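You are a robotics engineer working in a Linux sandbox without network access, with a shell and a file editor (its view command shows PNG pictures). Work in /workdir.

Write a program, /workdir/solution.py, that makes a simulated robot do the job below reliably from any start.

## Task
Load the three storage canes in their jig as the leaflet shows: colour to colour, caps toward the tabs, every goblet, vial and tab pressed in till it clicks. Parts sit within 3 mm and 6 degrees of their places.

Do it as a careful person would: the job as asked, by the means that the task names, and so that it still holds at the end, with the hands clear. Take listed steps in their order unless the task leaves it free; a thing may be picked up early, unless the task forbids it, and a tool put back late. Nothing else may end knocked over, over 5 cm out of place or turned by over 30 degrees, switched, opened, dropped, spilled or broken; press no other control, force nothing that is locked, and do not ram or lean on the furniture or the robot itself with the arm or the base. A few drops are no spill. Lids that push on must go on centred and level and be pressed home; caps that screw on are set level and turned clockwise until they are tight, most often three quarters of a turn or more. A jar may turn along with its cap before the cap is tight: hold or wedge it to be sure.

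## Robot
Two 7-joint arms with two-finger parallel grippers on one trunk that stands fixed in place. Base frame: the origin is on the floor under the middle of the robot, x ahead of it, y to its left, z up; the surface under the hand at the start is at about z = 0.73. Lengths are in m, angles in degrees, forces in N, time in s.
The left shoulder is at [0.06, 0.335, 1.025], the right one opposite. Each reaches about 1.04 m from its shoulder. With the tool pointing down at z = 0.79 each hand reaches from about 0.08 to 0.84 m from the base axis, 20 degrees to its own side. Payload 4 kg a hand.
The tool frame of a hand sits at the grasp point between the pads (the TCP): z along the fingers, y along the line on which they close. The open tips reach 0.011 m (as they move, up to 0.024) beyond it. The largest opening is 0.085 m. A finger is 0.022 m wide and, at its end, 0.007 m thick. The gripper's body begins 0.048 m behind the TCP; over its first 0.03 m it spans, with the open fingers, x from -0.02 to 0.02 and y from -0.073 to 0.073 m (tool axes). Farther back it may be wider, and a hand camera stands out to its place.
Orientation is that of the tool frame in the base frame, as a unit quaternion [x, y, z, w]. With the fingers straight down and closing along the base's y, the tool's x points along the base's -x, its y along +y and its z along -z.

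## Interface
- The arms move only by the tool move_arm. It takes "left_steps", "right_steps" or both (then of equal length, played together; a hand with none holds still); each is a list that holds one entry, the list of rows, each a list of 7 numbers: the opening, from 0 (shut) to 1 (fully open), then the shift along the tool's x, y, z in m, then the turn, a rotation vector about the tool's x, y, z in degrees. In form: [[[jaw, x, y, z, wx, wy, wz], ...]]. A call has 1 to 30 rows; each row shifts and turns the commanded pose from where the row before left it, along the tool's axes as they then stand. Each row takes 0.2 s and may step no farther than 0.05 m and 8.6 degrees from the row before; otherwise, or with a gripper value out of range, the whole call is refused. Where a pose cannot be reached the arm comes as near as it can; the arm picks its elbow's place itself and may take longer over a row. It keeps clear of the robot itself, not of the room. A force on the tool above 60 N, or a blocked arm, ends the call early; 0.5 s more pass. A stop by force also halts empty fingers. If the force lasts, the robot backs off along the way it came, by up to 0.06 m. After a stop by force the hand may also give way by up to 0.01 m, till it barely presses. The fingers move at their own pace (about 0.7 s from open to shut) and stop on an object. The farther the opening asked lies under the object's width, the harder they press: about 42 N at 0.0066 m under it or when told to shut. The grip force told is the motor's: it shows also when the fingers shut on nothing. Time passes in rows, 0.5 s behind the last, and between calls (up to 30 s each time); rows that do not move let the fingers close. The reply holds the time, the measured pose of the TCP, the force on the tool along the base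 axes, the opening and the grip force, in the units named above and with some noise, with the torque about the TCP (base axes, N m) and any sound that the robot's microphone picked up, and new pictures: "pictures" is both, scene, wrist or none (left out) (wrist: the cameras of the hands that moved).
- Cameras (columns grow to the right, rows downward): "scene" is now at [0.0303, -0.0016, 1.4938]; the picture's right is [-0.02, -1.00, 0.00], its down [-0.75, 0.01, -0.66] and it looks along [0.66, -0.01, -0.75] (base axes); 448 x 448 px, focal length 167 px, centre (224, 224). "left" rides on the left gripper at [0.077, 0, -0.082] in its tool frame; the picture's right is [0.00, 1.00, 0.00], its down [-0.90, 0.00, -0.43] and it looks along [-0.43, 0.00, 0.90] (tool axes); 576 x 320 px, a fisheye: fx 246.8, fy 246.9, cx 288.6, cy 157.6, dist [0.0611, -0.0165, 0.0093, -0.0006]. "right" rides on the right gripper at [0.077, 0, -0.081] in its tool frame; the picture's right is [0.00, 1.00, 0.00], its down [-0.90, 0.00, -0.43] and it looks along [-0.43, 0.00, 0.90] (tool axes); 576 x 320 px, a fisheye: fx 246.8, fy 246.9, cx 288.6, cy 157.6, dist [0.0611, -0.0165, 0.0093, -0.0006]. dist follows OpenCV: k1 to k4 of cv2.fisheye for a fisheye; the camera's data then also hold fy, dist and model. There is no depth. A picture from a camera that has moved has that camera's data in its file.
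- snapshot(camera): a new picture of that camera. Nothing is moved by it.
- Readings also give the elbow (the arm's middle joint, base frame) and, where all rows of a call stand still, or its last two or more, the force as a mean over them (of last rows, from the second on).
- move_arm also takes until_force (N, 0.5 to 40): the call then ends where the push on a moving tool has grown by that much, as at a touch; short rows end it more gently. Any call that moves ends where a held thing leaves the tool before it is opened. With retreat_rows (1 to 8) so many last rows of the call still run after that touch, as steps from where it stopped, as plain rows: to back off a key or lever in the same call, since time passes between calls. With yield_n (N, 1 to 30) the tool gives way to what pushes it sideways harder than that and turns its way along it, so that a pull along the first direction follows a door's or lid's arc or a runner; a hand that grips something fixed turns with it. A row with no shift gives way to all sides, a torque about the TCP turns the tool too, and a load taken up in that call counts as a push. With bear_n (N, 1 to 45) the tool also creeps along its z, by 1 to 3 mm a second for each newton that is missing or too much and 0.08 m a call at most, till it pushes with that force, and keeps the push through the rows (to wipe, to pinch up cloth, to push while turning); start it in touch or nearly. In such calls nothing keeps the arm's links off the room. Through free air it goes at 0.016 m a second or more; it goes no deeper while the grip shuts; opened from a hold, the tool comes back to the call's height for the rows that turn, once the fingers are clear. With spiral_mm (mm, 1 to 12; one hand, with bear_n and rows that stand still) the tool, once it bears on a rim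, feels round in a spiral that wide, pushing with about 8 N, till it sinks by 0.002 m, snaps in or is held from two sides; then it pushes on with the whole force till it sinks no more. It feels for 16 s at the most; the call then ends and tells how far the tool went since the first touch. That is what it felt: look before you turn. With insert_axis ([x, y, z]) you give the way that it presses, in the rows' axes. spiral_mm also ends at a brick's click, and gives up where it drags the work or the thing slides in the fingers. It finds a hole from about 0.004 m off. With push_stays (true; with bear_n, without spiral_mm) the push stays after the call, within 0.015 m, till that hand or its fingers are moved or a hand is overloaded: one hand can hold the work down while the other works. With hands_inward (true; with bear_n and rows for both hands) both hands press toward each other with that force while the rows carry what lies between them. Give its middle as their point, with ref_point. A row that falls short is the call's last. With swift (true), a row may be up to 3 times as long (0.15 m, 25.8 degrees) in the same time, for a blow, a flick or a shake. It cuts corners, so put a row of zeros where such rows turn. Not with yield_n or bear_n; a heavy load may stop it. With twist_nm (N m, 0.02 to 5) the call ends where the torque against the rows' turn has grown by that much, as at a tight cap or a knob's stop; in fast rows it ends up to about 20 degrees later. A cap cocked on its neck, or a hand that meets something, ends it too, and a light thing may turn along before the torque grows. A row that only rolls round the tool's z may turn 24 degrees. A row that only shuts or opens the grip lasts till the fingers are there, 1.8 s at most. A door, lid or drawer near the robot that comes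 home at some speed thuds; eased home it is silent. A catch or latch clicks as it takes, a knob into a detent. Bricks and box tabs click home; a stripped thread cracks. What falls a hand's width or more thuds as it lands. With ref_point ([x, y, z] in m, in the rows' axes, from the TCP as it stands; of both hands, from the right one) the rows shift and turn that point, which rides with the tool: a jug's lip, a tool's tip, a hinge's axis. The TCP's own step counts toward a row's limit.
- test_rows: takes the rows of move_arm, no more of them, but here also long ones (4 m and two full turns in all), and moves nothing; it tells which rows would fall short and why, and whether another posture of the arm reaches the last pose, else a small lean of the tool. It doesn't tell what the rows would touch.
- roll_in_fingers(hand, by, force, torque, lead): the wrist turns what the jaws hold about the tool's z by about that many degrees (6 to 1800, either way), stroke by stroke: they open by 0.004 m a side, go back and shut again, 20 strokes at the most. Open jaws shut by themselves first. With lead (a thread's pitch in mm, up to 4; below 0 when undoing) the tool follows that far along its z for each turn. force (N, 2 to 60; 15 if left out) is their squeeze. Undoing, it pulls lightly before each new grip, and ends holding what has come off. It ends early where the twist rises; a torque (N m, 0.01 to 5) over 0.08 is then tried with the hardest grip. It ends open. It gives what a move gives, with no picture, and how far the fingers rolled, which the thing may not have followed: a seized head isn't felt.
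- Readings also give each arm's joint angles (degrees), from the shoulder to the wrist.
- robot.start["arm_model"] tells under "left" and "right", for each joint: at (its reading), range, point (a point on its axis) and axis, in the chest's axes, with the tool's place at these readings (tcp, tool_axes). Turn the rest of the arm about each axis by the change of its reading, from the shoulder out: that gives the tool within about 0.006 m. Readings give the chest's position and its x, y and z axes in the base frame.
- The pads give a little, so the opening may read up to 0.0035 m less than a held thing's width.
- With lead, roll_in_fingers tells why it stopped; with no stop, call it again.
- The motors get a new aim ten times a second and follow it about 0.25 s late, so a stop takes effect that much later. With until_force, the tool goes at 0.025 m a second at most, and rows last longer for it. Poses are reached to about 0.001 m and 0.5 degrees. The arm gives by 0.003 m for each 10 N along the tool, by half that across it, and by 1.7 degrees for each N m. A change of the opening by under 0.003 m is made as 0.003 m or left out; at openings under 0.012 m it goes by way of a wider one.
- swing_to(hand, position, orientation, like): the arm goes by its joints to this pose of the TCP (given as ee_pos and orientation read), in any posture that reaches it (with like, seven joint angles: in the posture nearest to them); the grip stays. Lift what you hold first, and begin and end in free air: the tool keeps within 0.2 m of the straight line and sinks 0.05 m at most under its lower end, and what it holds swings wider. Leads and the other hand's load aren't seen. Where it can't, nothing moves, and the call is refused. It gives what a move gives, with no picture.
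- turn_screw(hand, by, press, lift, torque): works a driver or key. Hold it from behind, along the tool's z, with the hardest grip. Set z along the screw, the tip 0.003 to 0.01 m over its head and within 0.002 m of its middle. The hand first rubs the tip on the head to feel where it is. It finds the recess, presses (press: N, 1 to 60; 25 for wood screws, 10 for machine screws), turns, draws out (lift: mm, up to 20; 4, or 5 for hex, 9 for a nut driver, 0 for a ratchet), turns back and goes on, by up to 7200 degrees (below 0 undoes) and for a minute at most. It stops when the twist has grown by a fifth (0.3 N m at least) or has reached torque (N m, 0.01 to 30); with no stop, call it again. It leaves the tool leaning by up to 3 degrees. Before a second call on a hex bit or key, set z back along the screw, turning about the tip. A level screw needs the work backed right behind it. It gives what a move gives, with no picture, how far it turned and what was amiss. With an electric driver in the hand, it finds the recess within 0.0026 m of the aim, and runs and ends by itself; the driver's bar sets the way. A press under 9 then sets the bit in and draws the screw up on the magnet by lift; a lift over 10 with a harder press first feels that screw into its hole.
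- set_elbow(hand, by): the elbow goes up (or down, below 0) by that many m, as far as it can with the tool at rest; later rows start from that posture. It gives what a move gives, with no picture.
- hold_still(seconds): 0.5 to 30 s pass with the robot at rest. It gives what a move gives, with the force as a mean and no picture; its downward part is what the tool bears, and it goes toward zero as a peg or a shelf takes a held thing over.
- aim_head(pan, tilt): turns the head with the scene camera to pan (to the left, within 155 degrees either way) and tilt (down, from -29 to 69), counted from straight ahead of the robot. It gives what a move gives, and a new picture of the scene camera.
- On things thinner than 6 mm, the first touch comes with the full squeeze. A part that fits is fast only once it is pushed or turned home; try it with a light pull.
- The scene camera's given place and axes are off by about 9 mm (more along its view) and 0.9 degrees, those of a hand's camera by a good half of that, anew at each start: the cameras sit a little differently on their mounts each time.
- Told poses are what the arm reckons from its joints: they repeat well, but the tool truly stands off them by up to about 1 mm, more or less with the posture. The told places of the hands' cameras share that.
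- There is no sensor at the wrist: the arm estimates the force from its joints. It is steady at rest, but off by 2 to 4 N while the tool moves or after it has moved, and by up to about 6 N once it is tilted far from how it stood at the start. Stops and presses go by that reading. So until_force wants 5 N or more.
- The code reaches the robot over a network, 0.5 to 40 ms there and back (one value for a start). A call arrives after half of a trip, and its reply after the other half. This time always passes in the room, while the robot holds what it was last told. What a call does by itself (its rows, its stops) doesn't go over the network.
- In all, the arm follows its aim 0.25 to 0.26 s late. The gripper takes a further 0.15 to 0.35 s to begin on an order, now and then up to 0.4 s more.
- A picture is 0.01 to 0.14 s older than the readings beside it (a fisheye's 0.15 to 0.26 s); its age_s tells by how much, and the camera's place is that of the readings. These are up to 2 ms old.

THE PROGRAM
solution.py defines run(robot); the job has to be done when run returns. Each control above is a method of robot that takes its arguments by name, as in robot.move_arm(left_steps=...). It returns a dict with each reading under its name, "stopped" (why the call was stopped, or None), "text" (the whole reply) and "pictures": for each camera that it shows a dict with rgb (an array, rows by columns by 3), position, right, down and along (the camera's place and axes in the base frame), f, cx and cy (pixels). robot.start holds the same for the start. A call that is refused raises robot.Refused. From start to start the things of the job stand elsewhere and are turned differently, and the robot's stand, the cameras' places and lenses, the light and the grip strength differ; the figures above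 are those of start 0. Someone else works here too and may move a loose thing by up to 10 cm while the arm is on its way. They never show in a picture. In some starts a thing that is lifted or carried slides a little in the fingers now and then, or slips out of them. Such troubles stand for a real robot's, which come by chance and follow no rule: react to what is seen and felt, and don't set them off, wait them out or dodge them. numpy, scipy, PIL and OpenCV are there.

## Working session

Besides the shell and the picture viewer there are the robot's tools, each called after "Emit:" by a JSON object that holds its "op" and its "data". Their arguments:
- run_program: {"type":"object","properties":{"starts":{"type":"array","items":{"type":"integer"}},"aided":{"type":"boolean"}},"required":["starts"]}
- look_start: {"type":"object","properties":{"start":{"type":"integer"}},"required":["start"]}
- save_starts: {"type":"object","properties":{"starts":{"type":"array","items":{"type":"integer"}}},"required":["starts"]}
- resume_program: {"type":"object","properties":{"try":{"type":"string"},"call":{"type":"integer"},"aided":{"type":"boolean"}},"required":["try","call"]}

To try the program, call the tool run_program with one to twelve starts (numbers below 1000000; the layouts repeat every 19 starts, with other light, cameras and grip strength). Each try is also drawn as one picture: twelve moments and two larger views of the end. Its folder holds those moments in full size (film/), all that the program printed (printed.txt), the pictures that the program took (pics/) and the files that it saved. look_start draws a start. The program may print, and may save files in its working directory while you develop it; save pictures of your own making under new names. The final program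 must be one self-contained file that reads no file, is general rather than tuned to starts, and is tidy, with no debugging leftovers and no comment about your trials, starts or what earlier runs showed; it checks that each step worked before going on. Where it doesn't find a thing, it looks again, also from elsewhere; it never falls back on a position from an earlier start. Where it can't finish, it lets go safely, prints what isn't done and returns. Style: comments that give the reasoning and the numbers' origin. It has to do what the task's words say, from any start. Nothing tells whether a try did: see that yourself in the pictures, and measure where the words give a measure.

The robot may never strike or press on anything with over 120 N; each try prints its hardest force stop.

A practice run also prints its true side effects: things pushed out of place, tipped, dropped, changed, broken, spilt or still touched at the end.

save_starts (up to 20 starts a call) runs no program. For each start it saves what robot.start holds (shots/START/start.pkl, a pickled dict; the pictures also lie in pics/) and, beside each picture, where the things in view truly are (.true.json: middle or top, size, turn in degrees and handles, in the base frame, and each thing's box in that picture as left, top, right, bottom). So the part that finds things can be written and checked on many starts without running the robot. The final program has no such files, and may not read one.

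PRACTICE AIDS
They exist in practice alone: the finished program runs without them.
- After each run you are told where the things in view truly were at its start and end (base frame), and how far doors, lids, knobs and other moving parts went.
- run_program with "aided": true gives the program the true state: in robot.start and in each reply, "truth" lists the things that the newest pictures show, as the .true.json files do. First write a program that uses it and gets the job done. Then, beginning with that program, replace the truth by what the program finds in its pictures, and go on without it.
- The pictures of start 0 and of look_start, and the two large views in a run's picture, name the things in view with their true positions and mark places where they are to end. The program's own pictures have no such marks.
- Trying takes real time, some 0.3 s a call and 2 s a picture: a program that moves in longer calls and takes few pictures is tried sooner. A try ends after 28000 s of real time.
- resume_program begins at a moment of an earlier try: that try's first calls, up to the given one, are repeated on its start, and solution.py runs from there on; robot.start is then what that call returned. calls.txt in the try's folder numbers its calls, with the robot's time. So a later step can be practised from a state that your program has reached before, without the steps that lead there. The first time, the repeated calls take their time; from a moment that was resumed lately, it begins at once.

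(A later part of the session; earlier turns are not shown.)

```bash
cd /workdir && cat dev/src/h_bench.py
```

```text
# ---------------------------------------------------------------- keeping track of the bench

# A place to fill: its part's kind and colour, and the part's x and z on the cane in mm.
Seat = collections.namedtuple("Seat", "kind colour x z")
# The leaflet's steps; within one, the order is free.
STEPS = [[Seat("cane", colour, 0, 0) for colour in COLOURS],
         [Seat("goblet", colour, -87.7, 8.2) for colour in COLOURS],
         *([Seat("vial", colour, x, 8.2) for x in (-11, 41, 93)] for colour in COLOURS),
         [Seat("tab", colour, 131.2, 10.5) for colour in COLOURS]]
SEATS = [seat for step in STEPS for seat in step]

PARKED = {"left": laid((0.36, 0.55, 1.05), 180) @ DOWN, "right": laid((0.38, -0.37, 1.05), 180) @ DOWN}
# Points to look at (x, y from the jig's middle) and the hand's yaw. The jig is seen with the
# hand turned three ways, which tells the camera's own errors from the jig's place.
JIG_STATIONS = {"right": [(0, -0.02, 90), (0, 0.12, 90), (0, 0, 180), (0, 0.02, -90), (0, -0.12, -90)],
                "left": [(0, 0.02, 90), (0, 0.15, 90), (0, 0.08, 180), (0, 0.12, -90)]}
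BENCH_STATIONS = {"right": [(0.13, 0.06), (0.13, -0.08), (0.14, -0.22), (0.2, -0.35),
                            (-0.16, -0.35), (-0.16, -0.22), (-0.16, -0.08), (-0.16, 0.06)],
                  "left": [(0.14, 0.2), (0.2, 0.34), (0.14, 0.48),
                           (-0.16, 0.48), (-0.16, 0.34), (-0.16, 0.2)]}
CLOSE = 0.17        # the camera's height for a close look: 0.7 mm a pixel, the fingertips 65 mm up
# The ways in which a part may have been mistaken from afar.
MISTAKES = {"goblet": [np.eye(4), END_FOR_END], "tab": TAB_WAYS}
# How far a fixed thing may seem off from another posture of the arm, in mm and degrees.
POSTURE_SPREAD = spread((1.5, 1.5, 1), 0.3)


def other_side(side):
    return "left" if side == "right" else "right"


class Bench:
    """What is known of the bench, and the looking that keeps it up to date."""

    def __init__(self, robot):
        self.robot = robot
        self.arms = {side: Arm(robot, side) for side in ("right", "left")}
        self.working = self.jig = self.room = None
        self.fixed, self.fixtures = [], {}      # the furniture; the poses of the jig and the trays
        self.loose, self.seated = [], {}

    def scene(self, without=None):
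        parts = [*self.loose, *self.seated.values()]
        return [*self.fixed, *self.fixtures.items(), *(part.item for part in parts if part is not without)]

    def seat_pose(self, seat):
        return self.jig @ pose(np.array([seat.x, RAIL_Y[seat.colour], RAIL_TOP + seat.z]) * MM)

    def on_jig(self, part):
        """Whether a part reaches over the jig's plate, to where fingers will have to work."""
        local = apply(inverse(self.jig) @ part.frame, part.shape.skin)
        return bool((np.abs(local[:, :2]) < (165 * MM, 70 * MM)).all(1).any())

    def park(self, side):
        return self.arms[side].travel(self.room, PARKED[side])

    def take(self, side):
        """An arm to work with; the other one is parked out of its way first."""
        if self.working != side:
            self.park(other_side(side))
            self.working = side
        return self.arms[side]

    def viewpoint(self, side, target, yaw, distance):
        """A tool pose that has a point in the clear middle of its picture, or None.

        The point lies 15 degrees off the fingers' direction, seen from the camera at
        (77, 0, -82) mm. Out of reach, the hand leans toward its shoulder or the open bench.
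        """
        upright = turn(Z, yaw) @ DOWN @ pose((0.27 * distance - 0.077, 0, 0.082 - distance))
        for lean in (0, 10, 20, 30, 40):
            for toward in (SHOULDER[side], self.jig[:3, 3] - 0.2 * X):
                tool = pose(target) @ turn(unit(np.cross(Z, toward - target)), lean) @ upright
                tool = shifted(tool, Z * 0.7 * distance * (1 - math.cos(math.radians(lean))))
                if self.room.posture(side, tool, hand_points(85), True) is not None:
                    return tool
        return None

    def pictures(self, side, tools):
        arm = self.take(side)
        return [arm.look() for tool in tools if tool is not None and arm.travel(self.room, tool)]

    def look_at(self, side, stations, distance):
        return self.pictures(side, [self.viewpoint(side, self.jig[:3, 3] + (x, y, 0), yaw, distance)
                                    for x, y, yaw in stations])

    def set_jig(self, jig):
        self.jig, self.room, self.fixtures[JIG] = jig, Room(jig), jig
        self.fixed = [(shape, pose(jig[:3, 3])) for shape in (FURNITURE, BENCH, ODDMENTS)]

    def locate_jig(self):
        """Finds the jig roughly, if need be from higher up. Tells whether it is found."""
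        views = [View(self.robot.start["pictures"][side], arm.camera, arm.width)
                 for side, arm in self.arms.items()]
        for offset in (0.08 * Z, 0.06 * X, None):
            jig = find_jig(views)
            if jig is not None:
                self.set_jig(jig)
                return True
            if offset is not None:
                for arm in self.arms.values():
                    arm.move_by(offset, until_force=10)
                views = [arm.look() for arm in self.arms.values()]
        return False

    def calibrate(self, side):
        """Fits one camera to the jig; the right arm's reckoning is the common one. Gives the views."""
        arm = self.arms[side]
        for distance in (0.22, 0.25, 0.19):
            views = self.look_at(side, JIG_STATIONS[side], distance)
            jig = calibrate(arm.camera, self.jig, views) if views else None
            if jig is not None:
                if side == "right":
                    self.set_jig(jig)
                else:
                    arm.camera.base = self.jig @ inverse(jig)
                    arm.aim = arm.camera.base @ arm.aim
                return views
        return None

    def survey(self, first=False):
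        """Looks over the whole bench and finds all loose parts and trays anew."""
        views = []
        for side in self.arms:
            near = self.calibrate(side) if first else self.look_at(side, JIG_STATIONS[side], 0.22)
            if near is None:
                return False
            views += near + self.look_at(side, [(x, y, -90) for x, y in BENCH_STATIONS[side]], 0.27)
        wanted = collections.Counter(seat[:2] for seat in SEATS if seat not in self.seated)
        low, high = self.jig[:2, 3] + BENCH_LOW, self.jig[:2, 3] + BENCH_HIGH
        self.loose, self.fixtures = [], {JIG: self.jig}
        self.loose = find_parts(views, low, high, self.scene(), wanted)
        self.fixtures.update(find_trays(views, low, high, self.scene()))
        return True

    def close_views(self, side, part, yaw):
        """Three close pictures round a part, at about a yaw; along it if it is a cane."""
        def tools(yaw):
            if part.kind == "cane":
                targets = apply(part.frame, np.array([(-90, 30, 0), (0, -30, 0), (90, 30, 0)]) * MM)
            else:
                targets = apply(laid(part.frame[:3, 3], yaw),
                                np.array([(25, 65, 0), (-45, 0, 0), (25, -65, 0)]) * MM)
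            return [self.viewpoint(side, target, yaw, CLOSE) for target in targets]

        def leaning(tools):
            return sum(90 if tool is None else angle_between(tool[:3, 2], -Z) for tool in tools)

        choice = tools(yaw)
        if leaning(choice) > 35:
            choice = min([choice, *map(tools, (-90, 90, 180, 0))], key=leaning)
        return self.pictures(side, choice)

    def refit(self, part, views):
        """Fits a part to close views, or finds it anew in them. Tells whether it is there."""
        if not views:
            return False
        scene = self.scene(part)
        frames = [part.frame @ way for way in MISTAKES.get(part.kind, [np.eye(4)])]
        frame, quality = best_fit(part, frames, views, scene)
        if quality < 0.6:
            middle, reach = part.frame[:2, 3], 0.16 + part.shape.corners[:, 0].max()
            for found in find_parts(views, middle - reach, middle + reach, scene,
                                    {(part.kind, part.colour): 1}):
                if found.quality > quality:
                    frame, quality = found.frame, found.quality
        if quality > TRUE_FIT:
            part.frame, part.quality = frame, quality
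        return quality > TRUE_FIT

    def examine(self, side, part, yaw):
        """Measures a part and what lies round it from close by. Tells whether it is there."""
        before = part.frame
        views = self.close_views(side, part, yaw)
        if not self.refit(part, views):
            return False
        if distance_between(before, part.frame) > 0.03:     # seen only from the side so far
            views = self.close_views(side, part, yaw)
            if not self.refit(part, views):
                return False

        def near(shape, frame):
            return shape.depth(apply(inverse(frame) @ part.frame, part.shape.corners)).min() < 0.04

        for shape, frame in list(self.fixtures.items()):
            if near(shape, frame):
                start, sigma = (self.jig, POSTURE_SPREAD) if shape is JIG else (frame, TRAY_SPREAD)
                others = [item for item in self.scene() if item[0] is not shape]
                frame, quality = fit(shape, start, views, sigma, others)
                if quality > 0.3:
                    self.fixtures[shape] = frame
        for other in self.loose:
            if other is not part and near(*other.item):
                frame, quality = fit(*other.item, views, ROUGH[other.kind], self.scene(other))
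                if quality > TRUE_FIT:
                    other.frame = frame
        return True

    def search(self, side, part):
        """Looks for a part that is not where it was: round that place, then all over the bench."""
        targets = part.frame[:3, 3] + np.array([(1, 1, 0), (1, -1, 0), (-1, -1, 0), (-1, 1, 0)]) * 0.07
        targets[:, 2] = BENCH_Z
        if not self.refit(part, self.pictures(side, [self.viewpoint(side, target, -90, 0.25)
                                                     for target in targets])):
            self.survey()

    def sits(self, seat, views):
        """Whether views show a seat's part in it: within 3 mm and 6 degrees, less a margin."""
        part, place = self.seated[seat], self.seat_pose(seat)
        frame, quality = fit(part.shape, place, views, spread(2, 2), self.scene(part))
        ends = np.outer((-1, 1), part.shape.corners[:, 0].max() * X)
        miss = np.linalg.norm(apply(frame, ends) - apply(place, ends), axis=1).max()
        return (quality > TRUE_FIT and miss < 2.8 * MM
                and (seat.kind in ("goblet", "vial") or turn_between(frame, place) < 5.5))

    def inspect(self):
        """Looks at the jig and takes the parts that don't sit right, seen twice, for loose again."""
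        doubtful = list(self.seated)
        for yaw in (-90, 90):
            if doubtful:
                views = self.look_at("right", [(x, y, yaw) for x, y in (
                    (0.03, 0.1), (-0.03, 0.05), (0.03, 0), (-0.03, -0.05), (0.03, -0.1), (-0.03, -0.13))], CLOSE)
                doubtful = [seat for seat in doubtful
                            if not self.sits(seat, nearest_views(views, self.seat_pose(seat), 6))]
        self.loose += [self.seated.pop(seat) for seat in doubtful]
        return not doubtful
```

```bash
cd /workdir && cat dev/src/i_job.py; cat dev/hooks.py dev/trace.py
```

```text
# ---------------------------------------------------------------- handling the parts

TOUCH = 7           # N that end a guarded move; the force estimate wanders by 4 N in motion
GRIP_PUSH = 23      # N through the grip: a part slides in the fingers from about 28 N on
TIP_PUSH = 50       # N with the fingertips: push fits take up to 45 N, the arm stops at 60 N
# A held part may slide along the pads and turn between them, and do nothing else (tool's axes).
IN_HAND = spread((3, 0.5, 2), (0.7, 4, 0.7))


def yaw_of(tool):
    return heading(-tool[:3, 0])


class Loader:
    """Works through the leaflet, one handling at a time, each planned from fresh pictures."""

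    def __init__(self, bench):
        self.bench = bench
        self.tries = collections.Counter()

    def planner(self, part, seat):
        place = None if seat is None else self.bench.seat_pose(seat)
        return Planner(self.bench.room, self.bench.scene(part), part, place)

    def holds(self, arm, grasp):
        """The opening reads up to 3.5 mm under a held part's width."""
        return -5 * MM < arm.width - grasp.width < 2.5 * MM

    def rise(self, arm, load=NO_LOAD):
        points = np.vstack([hand_points(round(arm.width / MM)), load])
        return arm.move(hover_over(arm.aim, points), step=0.01)

    def go_over(self, arm, tool, load=NO_LOAD):
        points = np.vstack([hand_points(round(arm.width / MM)), load])
        return arm.travel(self.bench.room, hover_over(tool, points), load)

    def pick(self, arm, part, grasp):
        """Takes a part and lifts it. Gives the grasp as it was made, or None with the hand empty."""
        arm.set_jaw(grasp.opening)
        if not self.go_over(arm, backed_off(grasp.tool)):
            part.failures.append(grasp.tool)
            return None
        if arm.move(backed_off(grasp.tool), step=0.005, until_force=TOUCH + 2):
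            # A last look shows whether the part is still there, and takes out this posture's error.
            frame, quality = fit(*part.item, [arm.look()], spread(1, 1), self.bench.scene(part))
            tool = frame @ inverse(part.frame) @ grasp.tool
            log("last look", "%.2f" % quality, es(inverse(grasp.tool) @ tool))
            if quality > 0.3 and distance_between(tool, grasp.tool) < 3 * MM:
                arm.move(backed_off(tool, 0.025))
                arm.move(tool, step=0.004, until_force=TOUCH)
                if distance_between(arm.tool, tool) < 1.5 * MM:
                    arm.set_jaw(0)
                    grasp = grasp._replace(grip=grasp.grip @ inverse(tool) @ arm.tool)
                    if (self.holds(arm, grasp) and arm.move_by(0.015 * Z, step=0.003, until_force=30)
                            and self.rise(arm, apply(inverse(grasp.grip), part.shape.corners))
                            and self.holds(arm, grasp)):
                        return grasp
                    if arm.width > 3 * MM and distance_between(arm.tool, tool) > 5 * MM:
                        arm.move(tool, step=0.004, until_force=TOUCH)   # held askew: back down with it
                    arm.set_jaw(max(grasp.opening, arm.width + 4 * MM))
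                arm.move(backed_off(arm.aim, 0.02))
        part.failures.append(grasp.tool)
        self.rise(arm)
        return None

    def let_go(self, arm, opening):
        arm.set_jaw(opening)
        arm.move(backed_off(arm.aim, 0.02), step=0.005)
        self.rise(arm)

    def set_down(self, arm, part, grasp, end):
        """Lowers a held part till it lands, at most 1 mm under a pose, and lets it go."""
        tool = end @ grasp.grip
        arm.move(shifted(tool, 0.015 * Z), step=0.005, until_force=TOUCH + 2) and arm.move(
            shifted(tool, -1 * MM * Z), step=0.002, until_force=TOUCH - 1)
        part.frame = settled(part, arm.tool @ inverse(grasp.grip))
        self.let_go(arm, grasp.width + RELEASE)

    def put_aside(self, arm, part, grasp):
        """Lays a held part on a free spot, or failing that on whatever is below."""
        result = self.planner(part, None).onto_bench(arm.side, grasp)
        if result and self.go_over(arm, result[1] @ grasp.grip,
                                   apply(inverse(grasp.grip), part.shape.corners)):
            end = result[1]
        else:
            end = arm.tool @ inverse(grasp.grip)
            end = shifted(end, Z * (BENCH_Z - apply(end, part.shape.corners)[:, 2].min()))
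        self.set_down(arm, part, grasp, end)

    def push(self, arm, limit, floor):
        """Pushes down in steps of some 4 N till a click, a limit in N or a floor; then eases off."""
        unloaded = arm.force[2]
        for _ in range(30):
            if arm.clicked or arm.force[2] - unloaded > limit or arm.tool[2, 3] < floor:
                break
            arm.move_by(-1.5 * MM * Z, rest=2)
        # The arm is a spring: at full load it would jump down as the fingers open.
        arm.move_by(Z * max(0, arm.tool[2, 3] - arm.aim[2, 3]) * 2 / 3, rest=1)

    def press_home(self, arm, part):
        """Presses on a part that lies in its seat with the shut fingertips, till it clicks."""
        top = part.frame[:3, 3] + Z * (part.shape.corners[:, 2].max() + fingertip(0.0))
        tool = laid(top, yaw_of(arm.aim)) @ DOWN
        arm.set_jaw(0)
        if arm.move(shifted(tool, 0.02 * Z)):
            arm.move(shifted(tool, 1.5 * MM * Z), step=0.003, until_force=TOUCH)
            if distance_between(arm.tool, tool) < 4.5 * MM:
                self.push(arm, TIP_PUSH, top[2] - 4 * MM)
        self.rise(arm)

    def line_up(self, arm, part, grasp, end, seat):
        """Measures the held part and its seat in the same pictures, so that most errors cancel.

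        Beside the rail, the part has the bare plate behind it. Gives grip and end, or None.
        """
        bench, views = self.bench, []
        for aside in (23 * MM, -23 * MM):
            if not arm.move(shifted(end @ grasp.grip, 0.026 * Z + aside * bench.jig[:3, 1]), step=0.012):
                return None
            views.append(arm.look())
        grips = []
        for view in views:
            held, quality = fit(part.shape, view.tool @ inverse(grasp.grip), [view], IN_HAND,
                                bench.scene(part), (12, 8, 5, 3, 2), view.tool @ pose(0.02 * Z))
            grips.append((quality, inverse(held) @ view.tool))
            log("held", "%.2f" % quality, es(inverse(grips[-1][1]) @ grasp.grip @ pose(0.02 * Z))[0:0], es(inverse(grasp.grip @ pose(0.02 * Z)) @ grips[-1][1] @ pose(0.02 * Z)))
        quality, grip = max(grips, key=lambda result: result[0])
        if min(result[0] for result in grips) > quality - 0.15:
            grip = blend(grips[0][1], grips[1][1], 0.5)
        if seat.kind == "cane":
            shape, frame = JIG, bench.jig
        else:
            shape, frame = bench.seated[Seat("cane", seat.colour, 0, 0)].item
        others = [item for item in bench.scene(part) if item[0] is not shape]
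        seen, support = fit(shape, frame, views, POSTURE_SPREAD, others, (6, 4, 3, 2),
                            pose(end[:3, 3], frame[:3, :3]))
        log("seat", "%.2f" % support, es(inverse(bench.seat_pose(seat)) @ seen @ inverse(frame) @ bench.seat_pose(seat)))
        return (grip, seen @ inverse(frame) @ end) if min(quality, support) > 0.3 else None

    def insert(self, arm, part, grasp, planned, seat):
        """Puts a held part into its seat; one that won't go in is put aside."""
        obstacles = Obstacles(self.bench.scene(part))
        for _ in range(3):
            lined_up = self.line_up(arm, part, grasp, planned, seat)
            if not self.holds(arm, grasp):
                return self.lose(arm, part)
            if lined_up is None:
                break
            grasp, end = grasp._replace(grip=lined_up[0]), lined_up[1]
            fingers = apply(planned @ grasp.grip, finger_sweep(grasp.width, grasp.width + RELEASE))
            if obstacles.clearance(fingers) < 0:    # it has slid too far in the fingers
                break
            tool = end @ grasp.grip
            arm.sounds = ""
            arm.move(shifted(tool, 0.026 * Z), step=0.012)
            arm.move(shifted(tool, 0.015 * Z), rest=1)
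            arm.move(shifted(tool, (-0.5 if seat.kind == "cane" else 1.5) * MM * Z), step=0.002,
                     until_force=TOUCH)
            # A part that is out of line lands on a clip, blade or block, 7 mm too high or more.
            log("landed", "%.1f" % ((arm.tool[2, 3] - tool[2, 3]) / MM))
            if arm.tool[2, 3] - tool[2, 3] < 4 * MM:
                return self.finish(arm, part, grasp, end, seat)
            arm.move(shifted(tool, 0.026 * Z), step=0.005)
        self.rise(arm, apply(inverse(grasp.grip), part.shape.corners))
        return self.put_aside(arm, part, grasp)

    def finish(self, arm, part, grasp, end, seat):
        """Presses a landed part in and lets it go. It counts as seated by its click, a cane by sight."""
        bench = self.bench
        if seat.kind != "cane":
            self.push(arm, GRIP_PUSH, (end @ grasp.grip)[2, 3] - 3 * MM)
        self.let_go(arm, grasp.width + RELEASE)
        part.frame = end
        if seat.kind != "cane" and not arm.clicked:
            self.press_home(arm, part)
        bench.loose.remove(part)
        bench.seated[seat], part.frame = part, bench.seat_pose(seat)
        if not (bench.sits(seat, bench.close_views(arm.side, part, yaw_of(arm.aim)))
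                if seat.kind == "cane" else arm.clicked):
            bench.loose.append(bench.seated.pop(seat))

    def lose(self, arm, part):
        """A part has slipped out: the arm stops where that happens, so the search begins below it."""
        part.frame = laid((*arm.tool[:2, 3], BENCH_Z + RADIUS * MM), heading(part.frame[:3, 0]))
        self.rise(arm)
        self.bench.search(arm.side, part)

    def drag(self, part, drag):
        arm = self.bench.take(drag.side)
        arm.set_jaw(0)
        if self.go_over(arm, drag.start):
            arm.move(shifted(drag.start, 2 * MM * Z), step=0.005, until_force=TOUCH)
            if distance_between(arm.tool, drag.start) < 4 * MM:
                press = -1.5 * MM * Z   # some 5 N
                arm.move(shifted(drag.start, press), rest=1)
                arm.move(shifted(drag.finish, press), step=0.002, rest=2, until_force=20)
                arm.move_by(4 * MM * Z, step=0.001)
                part.frame, part.failures = drag.end, []
            self.rise(arm)

    def make_room(self, part, seat, risk):
        """Where no good grasp is free: moves a neighbour, or the part. Tells whether that helps."""
        bench = self.bench
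        for other in bench.loose:
            if other is not part and other.shape.depth(
                    apply(inverse(other.frame) @ part.frame, part.shape.skin)).min() < 0.015:
                scene = [item for item in bench.scene(part) if item[1] is not other.frame]
                grasp = next(free_grasps(part, Obstacles(scene)), None)
                if grasp and grasp.cost < risk - 3 and self.planner(other, None).best(bench.arms):
                    self.handle(other, None, patient=False)
                    return True
        drag = self.planner(part, seat).drag((bench.working, other_side(bench.working)))
        if drag and drag.cost < risk - 1:
            self.drag(part, drag)
            return True
        return False

    def handle(self, part, seat, patient=True):
        """One handling of a part: toward a seat, or without one out of the way."""
        bench = self.bench
        plan = self.planner(part, seat).best((bench.working, other_side(bench.working)))
        side = plan.side if plan else "left" if part.frame[1, 3] > 0.1 else "right"
        for sides in ((side, other_side(side)), (other_side(side),)):
            if not bench.examine(sides[0], part, yaw_of(plan.grasp.tool) if plan else -90):
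                return bench.search(sides[0], part)
            plan = self.planner(part, seat).best(sides)
            if plan is None or plan.side == sides[0]:
                break
        risk = plan.grasp.cost if plan else np.inf
        if (patient and risk > 5 and self.make_room(part, seat, risk)) or plan is None:
            return None
        arm = bench.take(plan.side)
        grasp = self.pick(arm, part, plan.grasp)
        if grasp is None:
            return None
        part.failures = []
        arrived = self.go_over(arm, plan.end @ grasp.grip, apply(inverse(grasp.grip), part.shape.corners))
        if not self.holds(arm, grasp):
            return self.lose(arm, part)
        if not arrived:
            return self.put_aside(arm, part, grasp)
        if plan.seated:
            return self.insert(arm, part, grasp, plan.end, seat)
        return self.set_down(arm, part, grasp, plan.end)

    def next_handling(self):
        """The part to take next and its seat; a part of None has to be found first."""
        bench = self.bench
        for step in STEPS:
            seats = [seat for seat in step if seat not in bench.seated and self.tries[seat] < 12
                     and (seat.kind == "cane" or Seat("cane", seat.colour, 0, 0) in bench.seated)]
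            if not seats:
                continue
            wanted = {seat[:2] for seat in seats}
            for part in bench.loose:
                key = part.kind, part.colour
                if key not in wanted and self.tries[key] < 12 and bench.on_jig(part):
                    self.tries[key] += 1
                    return part, None
            # What lies on the jig goes first; then from left to right, so arms change but once.
            pairs = [(part, seat) for seat in seats for part in bench.loose
                     if (part.kind, part.colour) == seat[:2]]
            part, seat = min(pairs, default=(None, seats[0]), key=lambda pair: (
                len(pair[0].failures) > 2, not bench.on_jig(pair[0]), -round(pair[0].frame[1, 3], 2)))
            self.tries[seat] += 1 if part else 6
            return part, seat
        return None, None

    def load(self):
        """Fills all seats that can be filled, then checks them by sight and mends what is amiss."""
        for _ in range(3):
            part, seat = self.next_handling()
            while part or seat:
                if part:
                    self.handle(part, seat)
                else:
                    self.bench.survey()
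                part, seat = self.next_handling()
            if self.bench.inspect():
                break


def settled(part, frame):
    """The pose in which a part that is let go comes to rest on the bench."""
    if part.kind in ("goblet", "vial"):
        frame = laid(frame[:3, 3], heading(frame[:3, 0]))
    else:
        down = frame[:3, :3] @ lowest(frame[2, :3], X, Y, Z)
        frame = pose(frame[:3, 3]) @ turn(unit(np.cross(down, -Z)), angle_between(down, -Z)) @ pose(axes=frame[:3, :3])
    return shifted(frame, Z * (BENCH_Z - apply(frame, part.shape.corners)[:, 2].min()))


def run(robot):
    bench = Bench(robot)
    if bench.locate_jig() and bench.survey(first=True):
        Loader(bench).load()
    else:
        print("The jig was not found.")
    if bench.working:
        bench.park(bench.working)
    for seat in SEATS:
        if seat not in bench.seated:
            print(f"Not done: the {COLOUR_NAME[seat.colour]} {seat.kind} at {seat.x:.0f} mm along its rail.")


# ================= development hooks
import builtins, pickle, time, os
np.set_printoptions(precision=4, suppress=True, linewidth=200)
LOG = open('log.txt', 'w')
def log(*a): builtins.print(*a, file=LOG, flush=True)
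def ps(T): return '%s ypr %s' % (np.round(T[:3, 3] * 1000, 1), np.round(Rotation.from_matrix(T[:3, :3]).as_euler('ZYX', degrees=True), 1))
def es(T): return '%s rot %s' % (np.round(T[:3, 3] * 1000, 2), np.round(Rotation.from_matrix(T[:3, :3]).as_rotvec(degrees=True), 2))
REPLIES = {}; STATES = {}
class Spy:
    def __init__(s, robot): s.r = robot; s.start = robot.start; s.Refused = robot.Refused; s.last = robot.start; s.n = 0; s.pics = 0; s.truth = None
    def __getattr__(s, name):
        f = getattr(s.r, name)
        def g(**k):
            try: r = f(**k)
            except s.Refused as e:
                log('   refused', name, str(e)[:150]); REPLIES.setdefault(('refused', s.n), []).append(name); raise
            s.n += 1
            REPLIES[s.n] = dict({a: b for a, b in r.items() if a not in ('arm_model', 'pictures')}, pictures={h: {a: b for a, b in p.items() if a != 'rgb'} for h, p in (r.get('pictures') or {}).items()}, call=name)
            if r.get('truth') is not None: s.truth = r['truth']['things'] if isinstance(r['truth'], dict) else r['truth']
            if name == 'snapshot':
                s.pics += 1; log('   #%d snap' % s.n)
            else:
                s.last = r
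                h = k.get('hand') or ('left' if 'left_steps' in k else 'right')
                extra = [l[:170] for l in r['text'].split('\n') if l and not l.startswith(('left_', 'right_', 'chest', 'head', 'clock', 'left joints', 'right joints', 'truth'))]
                log('   #%d %s %s t%.0f' % (s.n, name[:5], h[0], r['clock']), np.round(np.array(r[h + '_ee_pos']) * 1000, 1), 'F', r.get(h + '_mean force') or r[h + '_force'], 'w', r[h + '_width'], {a: b for a, b in k.items() if a in ('until_force', 'bear_n', 'spiral_mm', 'yield_n')} or '', extra or '')
            return r
        return g
def save_shots(): pickle.dump((REPLIES, STATES), open('record.pkl', 'wb'))
def get_state(b):
    P = lambda p: (p.kind, p.colour, p.frame, p.failures[:])
    return dict(jig=b.jig, fixtures=[((JIG, *TRAYS).index(k), f) for k, f in b.fixtures.items()], loose=[P(p) for p in b.loose], seated={tuple(s): P(p) for s, p in b.seated.items()}, working=b.working,
                arms={h: (a.aim, a.jaw, dict(a.camera.__dict__), {k: v for k, v in a.reading.items() if k not in ('pictures', 'arm_model')}) for h, a in b.arms.items()})
def set_state(b, st):
    def P(k, c, f, fails): p = Part(k, c, f); p.failures = fails; return p
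    b.set_jig(st['jig']); b.fixtures = {(JIG, *TRAYS)[k]: f for k, f in st['fixtures']}; b.loose = [P(*p) for p in st['loose']]; b.working = st['working']
    b.seated = {next(s for s in SEATS if s[:2] == k[:2] and abs(s.x - k[2]) < 3): P(*p) for k, p in st['seated'].items()}
    for h, (aim, jaw, cam, rd) in st['arms'].items(): a = b.arms[h]; a.aim, a.jaw, a.reading = aim, jaw, rd; a.camera.__dict__.update(cam)


# ================= tracing
def _wrap(cls, name, before=None, after=None):
    f = getattr(cls, name)
    def g(self, *a, **k):
        if before: log('>>', name, before(self, *a, **k))
        t = time.process_time(); r = f(self, *a, **k)
        if after: log('<<', name, after(r, self, *a, **k), '(%.0fs cpu)' % (time.process_time() - t))
        return r
    setattr(cls, name, g)
def _plan(p):
    return p and '%s %s cost %.1f grasp %.1f w%.1f open%.1f slant %d>%d tool %s' % (p.side, 'SEAT' if p.seated else 'bench', p.cost, p.grasp.cost, p.grasp.width / MM, p.grasp.opening / MM, angle_between(p.grasp.tool[:3, 2], -Z), angle_between((p.end @ p.grasp.grip)[:3, 2], -Z), ps(p.grasp.tool))
_wrap(Loader, 'handle', lambda s, p, seat, **k: '=========== %s %s seat %s call %d' % (p, ps(p.frame), seat and seat.x, s.bench.robot.n))
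_wrap(Planner, 'best', None, lambda r, *a: _plan(r))
_wrap(Planner, 'drag', None, lambda r, s, *a: r and '%.1f %s %s -> %s' % (r.cost, r.side, ps(r.start), ps(r.finish)))
_wrap(Bench, 'refit', None, lambda r, s, p, v: '%s %d views q%.2f %s' % (r, len(v), p.quality, ps(p.frame)))
_wrap(Bench, 'search', lambda s, side, p: 'TROUBLE ' + str(p))
_wrap(Bench, 'survey', lambda s, **k: '' if k else 'TROUBLE', lambda r, s, **k: '%s %d loose %d fixtures minq %.2f' % (r, len(s.loose), len(s.fixtures), min([p.quality for p in s.loose] + [1])))
_wrap(Bench, 'sits', None, lambda r, s, seat, v: '%s %s' % (r or 'TROUBLE', seat))
_wrap(Loader, 'pick', None, lambda r, *a: 'ok' if r else 'TROUBLE')
for _n in ('put_aside', 'lose', 'press_home', 'drag'): _wrap(Loader, _n, lambda *a: 'TROUBLE')
def _keep(self):
    STATES[self.bench.robot.n] = get_state(self.bench); save_shots()
    self.count = getattr(self, 'count', 0) + 1
    if self.count > LIMIT: raise StopIteration
    return _next(self)
_next = Loader.next_handling; Loader.next_handling = _keep
LIMIT = 999; RESUME = None
_run = run
def run(robot):
    spy = Spy(robot); t = time.time()
    try:
        if RESUME:
            st = pickle.load(open('/workdir/runs/%s/record.pkl' % RESUME[0], 'rb'))[1][RESUME[1]]; spy.n = RESUME[1]
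            spy.start = dict(spy.start, pictures=pickle.load(open('/workdir/shots/0/start.pkl', 'rb'))['pictures'])
            bench = Bench(spy); set_state(bench, st); resumed(bench)
        else: _run(spy)
    except StopIteration: pass
    finally:
        save_shots(); log('END calls', spy.n, 'pictures', spy.pics, 'real %.0f cpu %.0f' % (time.time() - t, time.process_time()))
def resumed(bench): Loader(bench).load(); bench.park(bench.working)
```

```bash
cd /workdir && cat dev/src/f_finding.py; cat dev/lib.py dev/seg.sh
```

```text
# ---------------------------------------------------------------- finding things

PITCH = 2 * MM      # of the maps of the bench: a sixth of a part's width
TRUE_FIT = 0.4      # true fits have 0.55 to 0.9 of their edges in place, chance ones under 0.4
TRAY_SPREAD = spread((5, 5, 0.01), (0.01, 0.01, 3))
KINDS = ("cane", "goblet", "vial", "tab")


def level_grid(low, high, pitch, height):
    """Points of a level plane, indexed by x and then y."""
    x, y = np.meshgrid(np.arange(low[0], high[0], pitch), np.arange(low[1], high[1], pitch),
                       indexing="ij")
    return np.stack([x, y, np.full_like(x, height)], -1)


def find_jig(views):
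    """The jig's rough pose from its six coloured blocks and three dark rails; None if unseen."""
    pitch = 4 * MM
    grid = level_grid((0.2, -0.7), (1.0, 0.7), pitch, BENCH_Z + 22 * MM)
    best, best_score = None, 0.6
    for view in views:
        rgb, seen = view.colours_at(grid), view.sees(grid)
        maps = {colour: cv2.blur(likeness(rgb, colour) * seen, (3, 3)) for colour in (*COLOURS, DARK)}
        for yaw in np.arange(-120, -59, 1.5):
            def shown(colour, x, y):
                dx, dy, _ = apply(turn(Z, yaw), np.array([x, y, 0]) * MM) / pitch
                return cv2.warpAffine(maps[colour], np.array([[1, 0, -dy], [0, 1, -dx]]),
                                      grid.shape[1::-1])
            blocks = sum(shown(colour, x, y) for colour, y in RAIL_Y.items() for x in (-150, 150))
            rails = sum(shown(DARK, x, y) - shown(DARK, x, y - 23)
                        for y in RAIL_Y.values() for x in (-100, 0, 100))
            score = blocks / 6 + rails / 27
            at = np.unravel_index(score.argmax(), score.shape)
            if score[at] > best_score:
                best, best_score = laid((*grid[at][:2], BENCH_Z), yaw), score[at]
    return best


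def best_matches(terms, yaws, count):
    """The best places of a pattern on maps, as (score, cell, yaw), 12 mm apart at least.

    Each term is a map, points of the pattern (x, y in mm) and the weight of the map's mean there.
    """
    best = np.full(terms[0][0].shape, -np.inf, np.float32)
    best_yaw = np.zeros(best.shape)
    for yaw in yaws:
        score = 0
        for values, points, weight in terms:
            cells = np.array(points) @ turn(Z, yaw)[:2, :2].T * MM / PITCH
            half = int(np.abs(cells).max()) + 1
            kernel = np.zeros((2 * half + 1,) * 2, np.float32)
            np.add.at(kernel, tuple(np.round(cells + half).astype(int).T), weight / len(cells))
            score = score + cv2.filter2D(values, -1, kernel, borderType=cv2.BORDER_CONSTANT)
        best_yaw[score > best] = yaw
        best = np.maximum(best, score)
    matches = []
    for _ in range(count):
        cell = np.unravel_index(best.argmax(), best.shape)
        matches.append((best[cell], cell, best_yaw[cell]))
        cv2.circle(best, (int(cell[1]), int(cell[0])), round(12 * MM / PITCH), -1e9, -1)
    return matches


def row(first, last, y=(0,)):
    return [(x, side) for x in np.arange(first, last + 0.1, 2) for side in y]


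def colour_maps(view, scene):
    """Per pixel: its likeness to red, blue, green and pink, and whether that tells of loose parts.

    It doesn't on the fingers and the leaflet, nor where a known thing has that colour.
    """
    rows, columns = view.rgb.shape[:2]
    pixels = np.stack(np.meshgrid(np.arange(0.5, columns, 2), np.arange(0.5, rows, 2)), -1)
    colour, owner = cast([view.fingers, *scene], view.eye, view.rays(pixels).reshape(-1, 3))
    blind = (owner == 0) | (colour == PRINTED) | ~view.within(pixels).ravel()
    usable = np.stack([~blind & (colour != c) & (colour > GREEN if c == PINK else True)
                       for c in range(4)], -1)
    usable = cv2.erode(usable.reshape(*pixels.shape[:2], 4).astype(np.float32), np.ones((3, 3)))
    usable = cv2.resize(usable, (columns, rows), interpolation=cv2.INTER_NEAREST)
    shown = np.stack([likeness(view.rgb, c) for c in range(4)], -1).astype(np.float32)
    shown[..., PINK] *= 1 - cv2.dilate(shown[..., RED].copy(), np.ones((3, 3)))     # blurred red looks pink
    return shown, usable


class ColourHull:
    """Where the views agree on a colour. A point inside a coloured part has it in all of them."""

    HEIGHTS = np.arange(4, 29, 4) * MM      # from a tube on the bench to one on the rails

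    def __init__(self, views, low, high, scene):
        self.floor = level_grid(low, high, PITCH, BENCH_Z)
        self.points = self.floor[:, :, None] + self.HEIGHTS[:, None] * Z
        votes = np.zeros((*self.points.shape[:-1], 4), np.float32)
        voters = np.full_like(votes, 0.1)
        for view in views:
            shown, usable = colour_maps(view, scene)
            distance = np.linalg.norm(self.floor - view.eye, axis=-1)
            near = (distance < 0.48) & view.within(view.project(self.floor), -20)
            pixels = view.project(self.points[near])
            weight = (0.25 / distance[near, None, None]) ** 2
            votes[near] += weight * view.sample(pixels, shown * usable)
            voters[near] += weight * view.sample(pixels, usable)
        self.share = votes / voters

    def plan(self, colour):
        return self.share[..., colour].max(2)

    def height(self, place, colour):
        """The height at which a colour is best agreed on near a place."""
        near = np.linalg.norm(self.floor[..., :2] - place[:2], axis=-1) < 7 * MM
        weight = (self.share[near][..., colour] ** 4).sum(0) + 1e-9
        return BENCH_Z + weight @ self.HEIGHTS / weight.sum()

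    def axis(self, cell, yaw, ends, colours):
        """The pose of a long part at a cell, sloped by the heights at two places along it (mm)."""
        level = laid(self.floor[cell], yaw)
        a, b = (apply(level, x * MM * X) for x in ends)
        a[2], b[2] = self.height(a, colours[0]), self.height(b, colours[1])
        return along(a - ends[0] * MM * unit(b - a), b - a)

    def erase(self, part):
        near = np.linalg.norm(self.floor - part.frame[:3, 3], axis=-1) < 0.17
        local = apply(inverse(part.frame), self.points[near].reshape(-1, 3))
        inside = (part.shape.depth(local) < 2.5 * MM).reshape(near.sum(), -1).any(1)
        for colour in {part.colour, PINK}:
            self.share[..., colour][tuple(np.argwhere(near)[inside].T)] = 0


class Part:
    def __init__(self, kind, colour, frame=None):
        self.kind, self.colour, self.frame, self.quality = kind, colour, frame, 0.0
        self.shape, self.failures = SHAPES[kind, colour], []

    def __str__(self):
        return f"{COLOUR_NAME[self.colour]} {self.kind}"

    @property
    def item(self):
        return self.shape, self.frame


def nearest_views(views, frame, count):
    """The views that show a place best: near and with no finger in the way."""
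    place = frame[:3, 3]
    showing = [view for view in views if view.sees(place[None])[0]]
    return sorted(showing, key=lambda view: np.linalg.norm(view.eye - place))[:count]


def cap_cue(part, frame, views, scene):
    """How much a goblet's cap end shows a white cylinder: a bright crest between darker flanks."""
    contrasts = []
    for view in views:
        crest = apply(frame, np.outer((39, 41, 43), MM * X))
        across = unit(np.cross(frame[:3, 0], crest - view.eye))
        points = crest[:, None] + np.arange(-9, 10)[:, None] * MM * across[:, None]
        if view.sees(points).all():
            white = view.colours_at(points).min(-1).mean(0)
            contrasts.append(1 - max(white[:6].min(), white[13:].min()) / (white[6:13].max() + 1))
    return 2 * np.mean(contrasts) if contrasts else 0.0


def label_cue(part, frame, views, scene):
    """How much less colour a tab's label face has than its other faces; unseen faces count little."""
    patch = np.array(list(itertools.product((-3, 0, 3), repeat=2)))
    paleness = []
    for axis, sign in itertools.product((2, 0, 1), (1, -1)):
        points = apply(frame, np.insert(patch, axis, sign * (6, 8, 8.5)[axis], 1) * MM)
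        total, weight = 0.05, 0.25
        for view in views:
            facing = sign * frame[:3, axis] @ unit(view.eye - points[4])
            if facing > 0.15:
                seen = view.sees(points, scene) * facing
                total += seen @ (1 - likeness(view.colours_at(points), part.colour))
                weight += seen.sum()
        paleness.append(total / weight)
    return 0.5 * (paleness[0] - max(paleness[1:]))


CUES = {"goblet": cap_cue, "tab": label_cue}
END_FOR_END = pose(-6.25 * MM * X) @ turn(Z, 180) @ pose(6.25 * MM * X)     # about a goblet's colour
# The twelve ways in which a tab can fill a near cube.
TAB_WAYS = [face @ turn(Z, quarter) for quarter in (0, 90)
            for face in (np.eye(4), turn(X, 180), turn(X, 90), turn(X, -90), turn(Y, 90), turn(Y, -90))]
# How far a rough pose may be off, in mm and degrees; a tube's roll means nothing.
ROUGH = {"cane": spread(5, (20, 2, 2)), "goblet": spread(5, (0.01, 5, 5)),
         "vial": spread(4, (0.01, 8, 10)), "tab": spread(4, 10)}


def best_fit(part, frames, views, scene):
    """The best fit from several rough poses, with its quality; only the likelier are carried through."""
    def ranked(frames, views, *reaches):
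        fits = [fit(part.shape, frame, views, ROUGH[part.kind], scene, *reaches) for frame in frames]
        cue = CUES.get(part.kind, lambda *_: 0) if len(fits) > 1 else lambda *_: 0
        return sorted(fits, key=lambda result: -result[1] - cue(part, result[0], views, scene))

    if len(frames) > 4:
        frames = [frame for frame, _ in ranked(frames, views[:4], (6, 3))[:4]]
    return ranked(frames, views)[0]


def candidates(hull, kind, colour, count):
    """Rough poses of parts of one kind and colour, each in all the ways that it could lie."""
    plan = hull.plan(colour)
    if kind == "cane":
        terms = [(plan, row(-144, 144, (-2, 2)), 1), (plan, row(-144, 144, (-18, 18)), -0.5)]
        yaws = np.arange(0, 180, 1.5)
    elif kind == "goblet":
        terms = [(plan, row(-38, 38, (-2, 2)), 1), (plan, row(-38, 38, (-14, 14)), -0.5)]
        yaws = np.arange(0, 180, 4)
    elif kind == "vial":
        terms = [(plan, row(14, 20, (-2, 0, 2)), 0.6), (plan, row(-6, 4), -0.4),
                 (hull.plan(PINK), row(-17, -15, (-2, 0, 2)), 0.5)]
        yaws = np.arange(0, 360, 6)
    else:
        terms, yaws = [(plan, row(-6, 6, (-6, -3, 0, 3, 6)), 1)], np.arange(0, 90, 15)
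    for score, cell, yaw in best_matches(terms, yaws, count):
        if score < 0.4:
            break
        if kind == "cane":
            middle = hull.axis(cell, yaw, (-100, 100), (colour, colour))
            yield [middle @ turn(Z, end) @ pose(2 * MM * Z) @ turn(X, roll) @ pose(-5 * MM * Z)
                   for end in (0, 180) for roll in (0, 45, -45, 90, -90, 180)]
        elif kind == "goblet":
            middle = hull.axis(cell, yaw, (-28, 28), (colour, colour)) @ pose(6.25 * MM * X)
            yield [middle, middle @ END_FOR_END]
        elif kind == "vial":
            yield [hull.axis(cell, yaw, (-16.6, 16.7), (PINK, colour))]
        else:
            place = (*hull.floor[cell][:2], hull.height(hull.floor[cell], colour))
            yield [laid(place, yaw + extra) @ turn(Y, 90) for extra in (0, 30, 60)]


def overlap(part, other):
    """Whether two parts would run through each other."""
    local = apply(inverse(other.frame) @ part.frame, part.shape.skin)
    return (other.shape.depth(local) < 0).mean() > 0.08


def find_parts(views, low, high, scene, wanted):
    """Loose parts in an area, the large kinds first; wanted tells how many of each to look for."""
    hull, found = ColourHull(views, low, high, scene), []
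    for kind, colour in itertools.product(KINDS, COLOURS):
        count, fitted = wanted.get((kind, colour), 0), []
        for frames in candidates(hull, kind, colour, count if kind == "cane" else count and count + 4):
            part, chosen = Part(kind, colour), nearest_views(views, frames[0], 5)
            if chosen:
                others = scene + [other.item for other in found]
                part.frame, part.quality = best_fit(part, frames, chosen, others)
                if kind == "tab" and part.quality > 0.3:
                    ways = [part.frame @ way for way in TAB_WAYS]
                    part.frame, part.quality = best_fit(part, ways, chosen, others)
                fitted.append(part)
        for part in sorted(fitted, key=lambda part: -part.quality):
            if count and part.quality > TRUE_FIT and not any(overlap(part, other) for other in found):
                found.append(part)
                hull.erase(part)
                count -= 1
    return found


def find_trays(views, low, high, scene):
    """The trays that stand in an area, as (shape, pose): pale tops with darker rims round them."""
    trays = []
    for shape, height in zip(TRAYS, (4, 4, 12)):
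        grid = level_grid(low, high, PITCH, BENCH_Z + height * MM)
        total, weight = np.zeros(grid.shape[:2]), np.full(grid.shape[:2], 1e-3)
        for view in views:
            pixels = view.project(grid)
            bright = np.log(view.rgb.sum(-1) + 40)
            relief = np.clip(bright - cv2.GaussianBlur(bright, (0, 0), 6), -0.12, 0.12)
            near = view.within(pixels, 12) * (0.25 / np.linalg.norm(grid - view.eye, axis=-1)) ** 4
            total, weight = total + near * view.sample(pixels, relief), weight + near
        relief = (total / weight).astype(np.float32)
        for other, frame in scene + trays:
            if other is not BENCH:
                relief[other.depth(apply(inverse(frame), grid - (height - 1) * MM * Z)) < 4 * MM] = 0
        inside, outside = [], []
        for top in shape.solids:
            if top.colour == PALE and abs(top.centre[2] / MM - height) < 1:
                points, _, first, second, _ = Shape([top], 4 * MM).edge_samples
                upper = (first + second)[:, 2] > 0.5
                outward = (first + second)[upper, :2]
                inside += list(points[upper, :2] / MM - 3 * outward)
                outside += list(points[upper, :2] / MM + 3 * outward)
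        fits = [fit(shape, laid((*grid[cell][:2], BENCH_Z), yaw),
                    nearest_views(views, pose(grid[cell]), 6), TRAY_SPREAD, scene + trays)
                for _, cell, yaw in best_matches([(relief, inside, 1), (relief, outside, -1)],
                                                 np.arange(-44, 45, 2), 2)]
        frame, quality = max(fits, key=lambda result: result[1])
        if quality > 0.3:
            trays.append((shape, frame))
    return trays
import glob,sys,pickle,time
for f in sorted(glob.glob('/workdir/dev/src/*.py')): exec(compile(open(f).read(),f,'exec'))
np.set_printoptions(precision=4, suppress=True, linewidth=200)
def toolpose(rd,h): return pose(rd[h+'_ee_pos'],Rotation.from_quat(rd[h+'_orientation']).as_matrix())
def load_old(run):
    S=pickle.load(open(f'/workdir/runs/{run}/shots.pkl','rb')); cams={}
    for s in S:
        h=s['hand']
        if h not in cams: cams[h]=Camera(s['pic'],toolpose(s['read'],h))
    return [View(s['pic'],cams[s['hand']],s['read'][s['hand']+'_width']) for s in S],cams
def draw(view,items,sc=2,crop=None,gain=1.0,reach=3):
    im=cv2.resize(np.clip(view.rgb*gain,0,255).astype(np.uint8)[:,:,::-1],None,fx=sc,fy=sc,interpolation=cv2.INTER_CUBIC)
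    for k,(sh,fr) in enumerate(items):
        P,px,n,c=outline(view,sh,fr,[it for j,it in enumerate(items) if j!=k])
        if not len(P): continue
        m,f=find_edges(view,px,n,c,reach)
        for p,nn,mm,ff in zip(px,n,m,f):
            q=((p+0.5)*sc-0.5).round().astype(int); cv2.circle(im,tuple(int(v) for v in q),1 if sc>3 else 0,(0,255,255) if ff and abs(mm)<0.8 else (255,0,255),-1)
    if crop is not None:
        u,v=(view.project(np.array(crop[0]))*sc); im=cv2.getRectSubPix(im,(crop[1],crop[2]),(float(int(u)),float(int(v))))
    return im
def mont(ims,cols,name='/workdir/tmp/m.png'):
    ims=list(ims)
    while len(ims)%cols: ims.append(ims[0]*0)
    cv2.imwrite(name,np.vstack([np.hstack(ims[k:k+cols]) for k in range(0,len(ims),cols)]))
def ps(T): return '%s ypr %s'%(np.round(T[:3,3]*1000,1),np.round(Rotation.from_matrix(T[:3,:3]).as_euler('ZYX',degrees=True),2))
def es(T): return '%s rot %s'%(np.round(T[:3,3]*1000,2),np.round(Rotation.from_matrix(T[:3,:3]).as_rotvec(degrees=True),2))
sys.path.insert(0,'/workdir/dev'); from truth import truth
def start_views(s):
    st=pickle.load(open(f'/workdir/shots/{s}/start.pkl','rb'))
    return [View(st['pictures'][h],Camera(st['pictures'][h],toolpose(st,h)),0.085) for h in ('left','right')]
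def rundir(s): return glob.glob(f'/workdir/runs/009_start{s}') [0] if s<2 else (f'/workdir/runs/010_start{s}' if s<=10 else f'/workdir/runs/011_start{s}')
def load_survey(s):
    S=pickle.load(open(rundir(s)+'/shots.pkl','rb')); sv=start_views(s); cams={'left':sv[0].camera,'right':sv[1].camera}
    V=[View(x['pic'],cams[x['hand']],x['read'][x['hand']+'_width']) for x in S]
    for v,x in zip(V,S): v.hand=x['hand']; v.name=x['name']
    sv[0].hand='left'; sv[1].hand='right'
    return sv,V,cams
def survey(s):
    sv,V,cams=load_survey(s); jig,c=pickle.load(open('/workdir/tmp/cal.pkl','rb'))[s]
    for h in cams: cams[h].error,cams[h].gain,cams[h].base=c[h]
    return jig,V
def ortho(V,low,high,pitch,z,power=6):
    g=level_grid(low,high,pitch,z); acc=np.zeros(g.shape,np.float32); w=np.zeros(g.shape[:2],np.float32)
    for v in V:
        px=v.project(g); ok=v.within(px,8)&(v.sample(px,fmask(v))<0.01); d=np.linalg.norm(g-v.eye,axis=-1)
        ww=ok*(0.2/d)**power; acc+=v.sample(px)*ww[...,None]; w+=ww
    return np.clip(acc/np.maximum(w,1e-9)[...,None],0,255).astype(np.uint8)[::-1,::-1,::-1].copy()
def fmask(v):
    if not hasattr(v,'fm'):
        px=np.stack(np.meshgrid(np.arange(0,576,4),np.arange(0,320,4)),-1)+1.5
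        m=(cast([v.fingers],v.eye,v.rays(px).reshape(-1,3))[1]>=0).reshape(px.shape[:2]).astype(np.float32)
        v.fm=cv2.resize(cv2.dilate(m,np.ones((5,5))),(576,320))
    return v.fm
def parts(s): return [Part(*p) for p in pickle.load(open(f'/workdir/tmp/parts{s}.pkl','rb'))]
def trays(s): return [(TRAYS[k],f) for k,f in pickle.load(open(f'/workdir/tmp/trays{s}.pkl','rb'))]
def jig_of(s): return pickle.load(open('/workdir/tmp/cal.pkl','rb'))[s][0]
#!/bin/bash
# usage: seg.sh run from to  -> log between calls
awk -v a=$2 -v b=$3 '{ if (match($0,/^   #[0-9]+/)) n=substr($0,5,RLENGTH-4)+0; if (n>=a && n<=b) print }' /workdir/runs/$1/log.txt | grep -v "^   #[0-9]* snap$" | sed "s/{'until_force': \([0-9]*\)}/uf\1/; s/ move_ / m /; s/ (0s cpu)//; s/  */ /g" | cut -c1-${4:-210}
```

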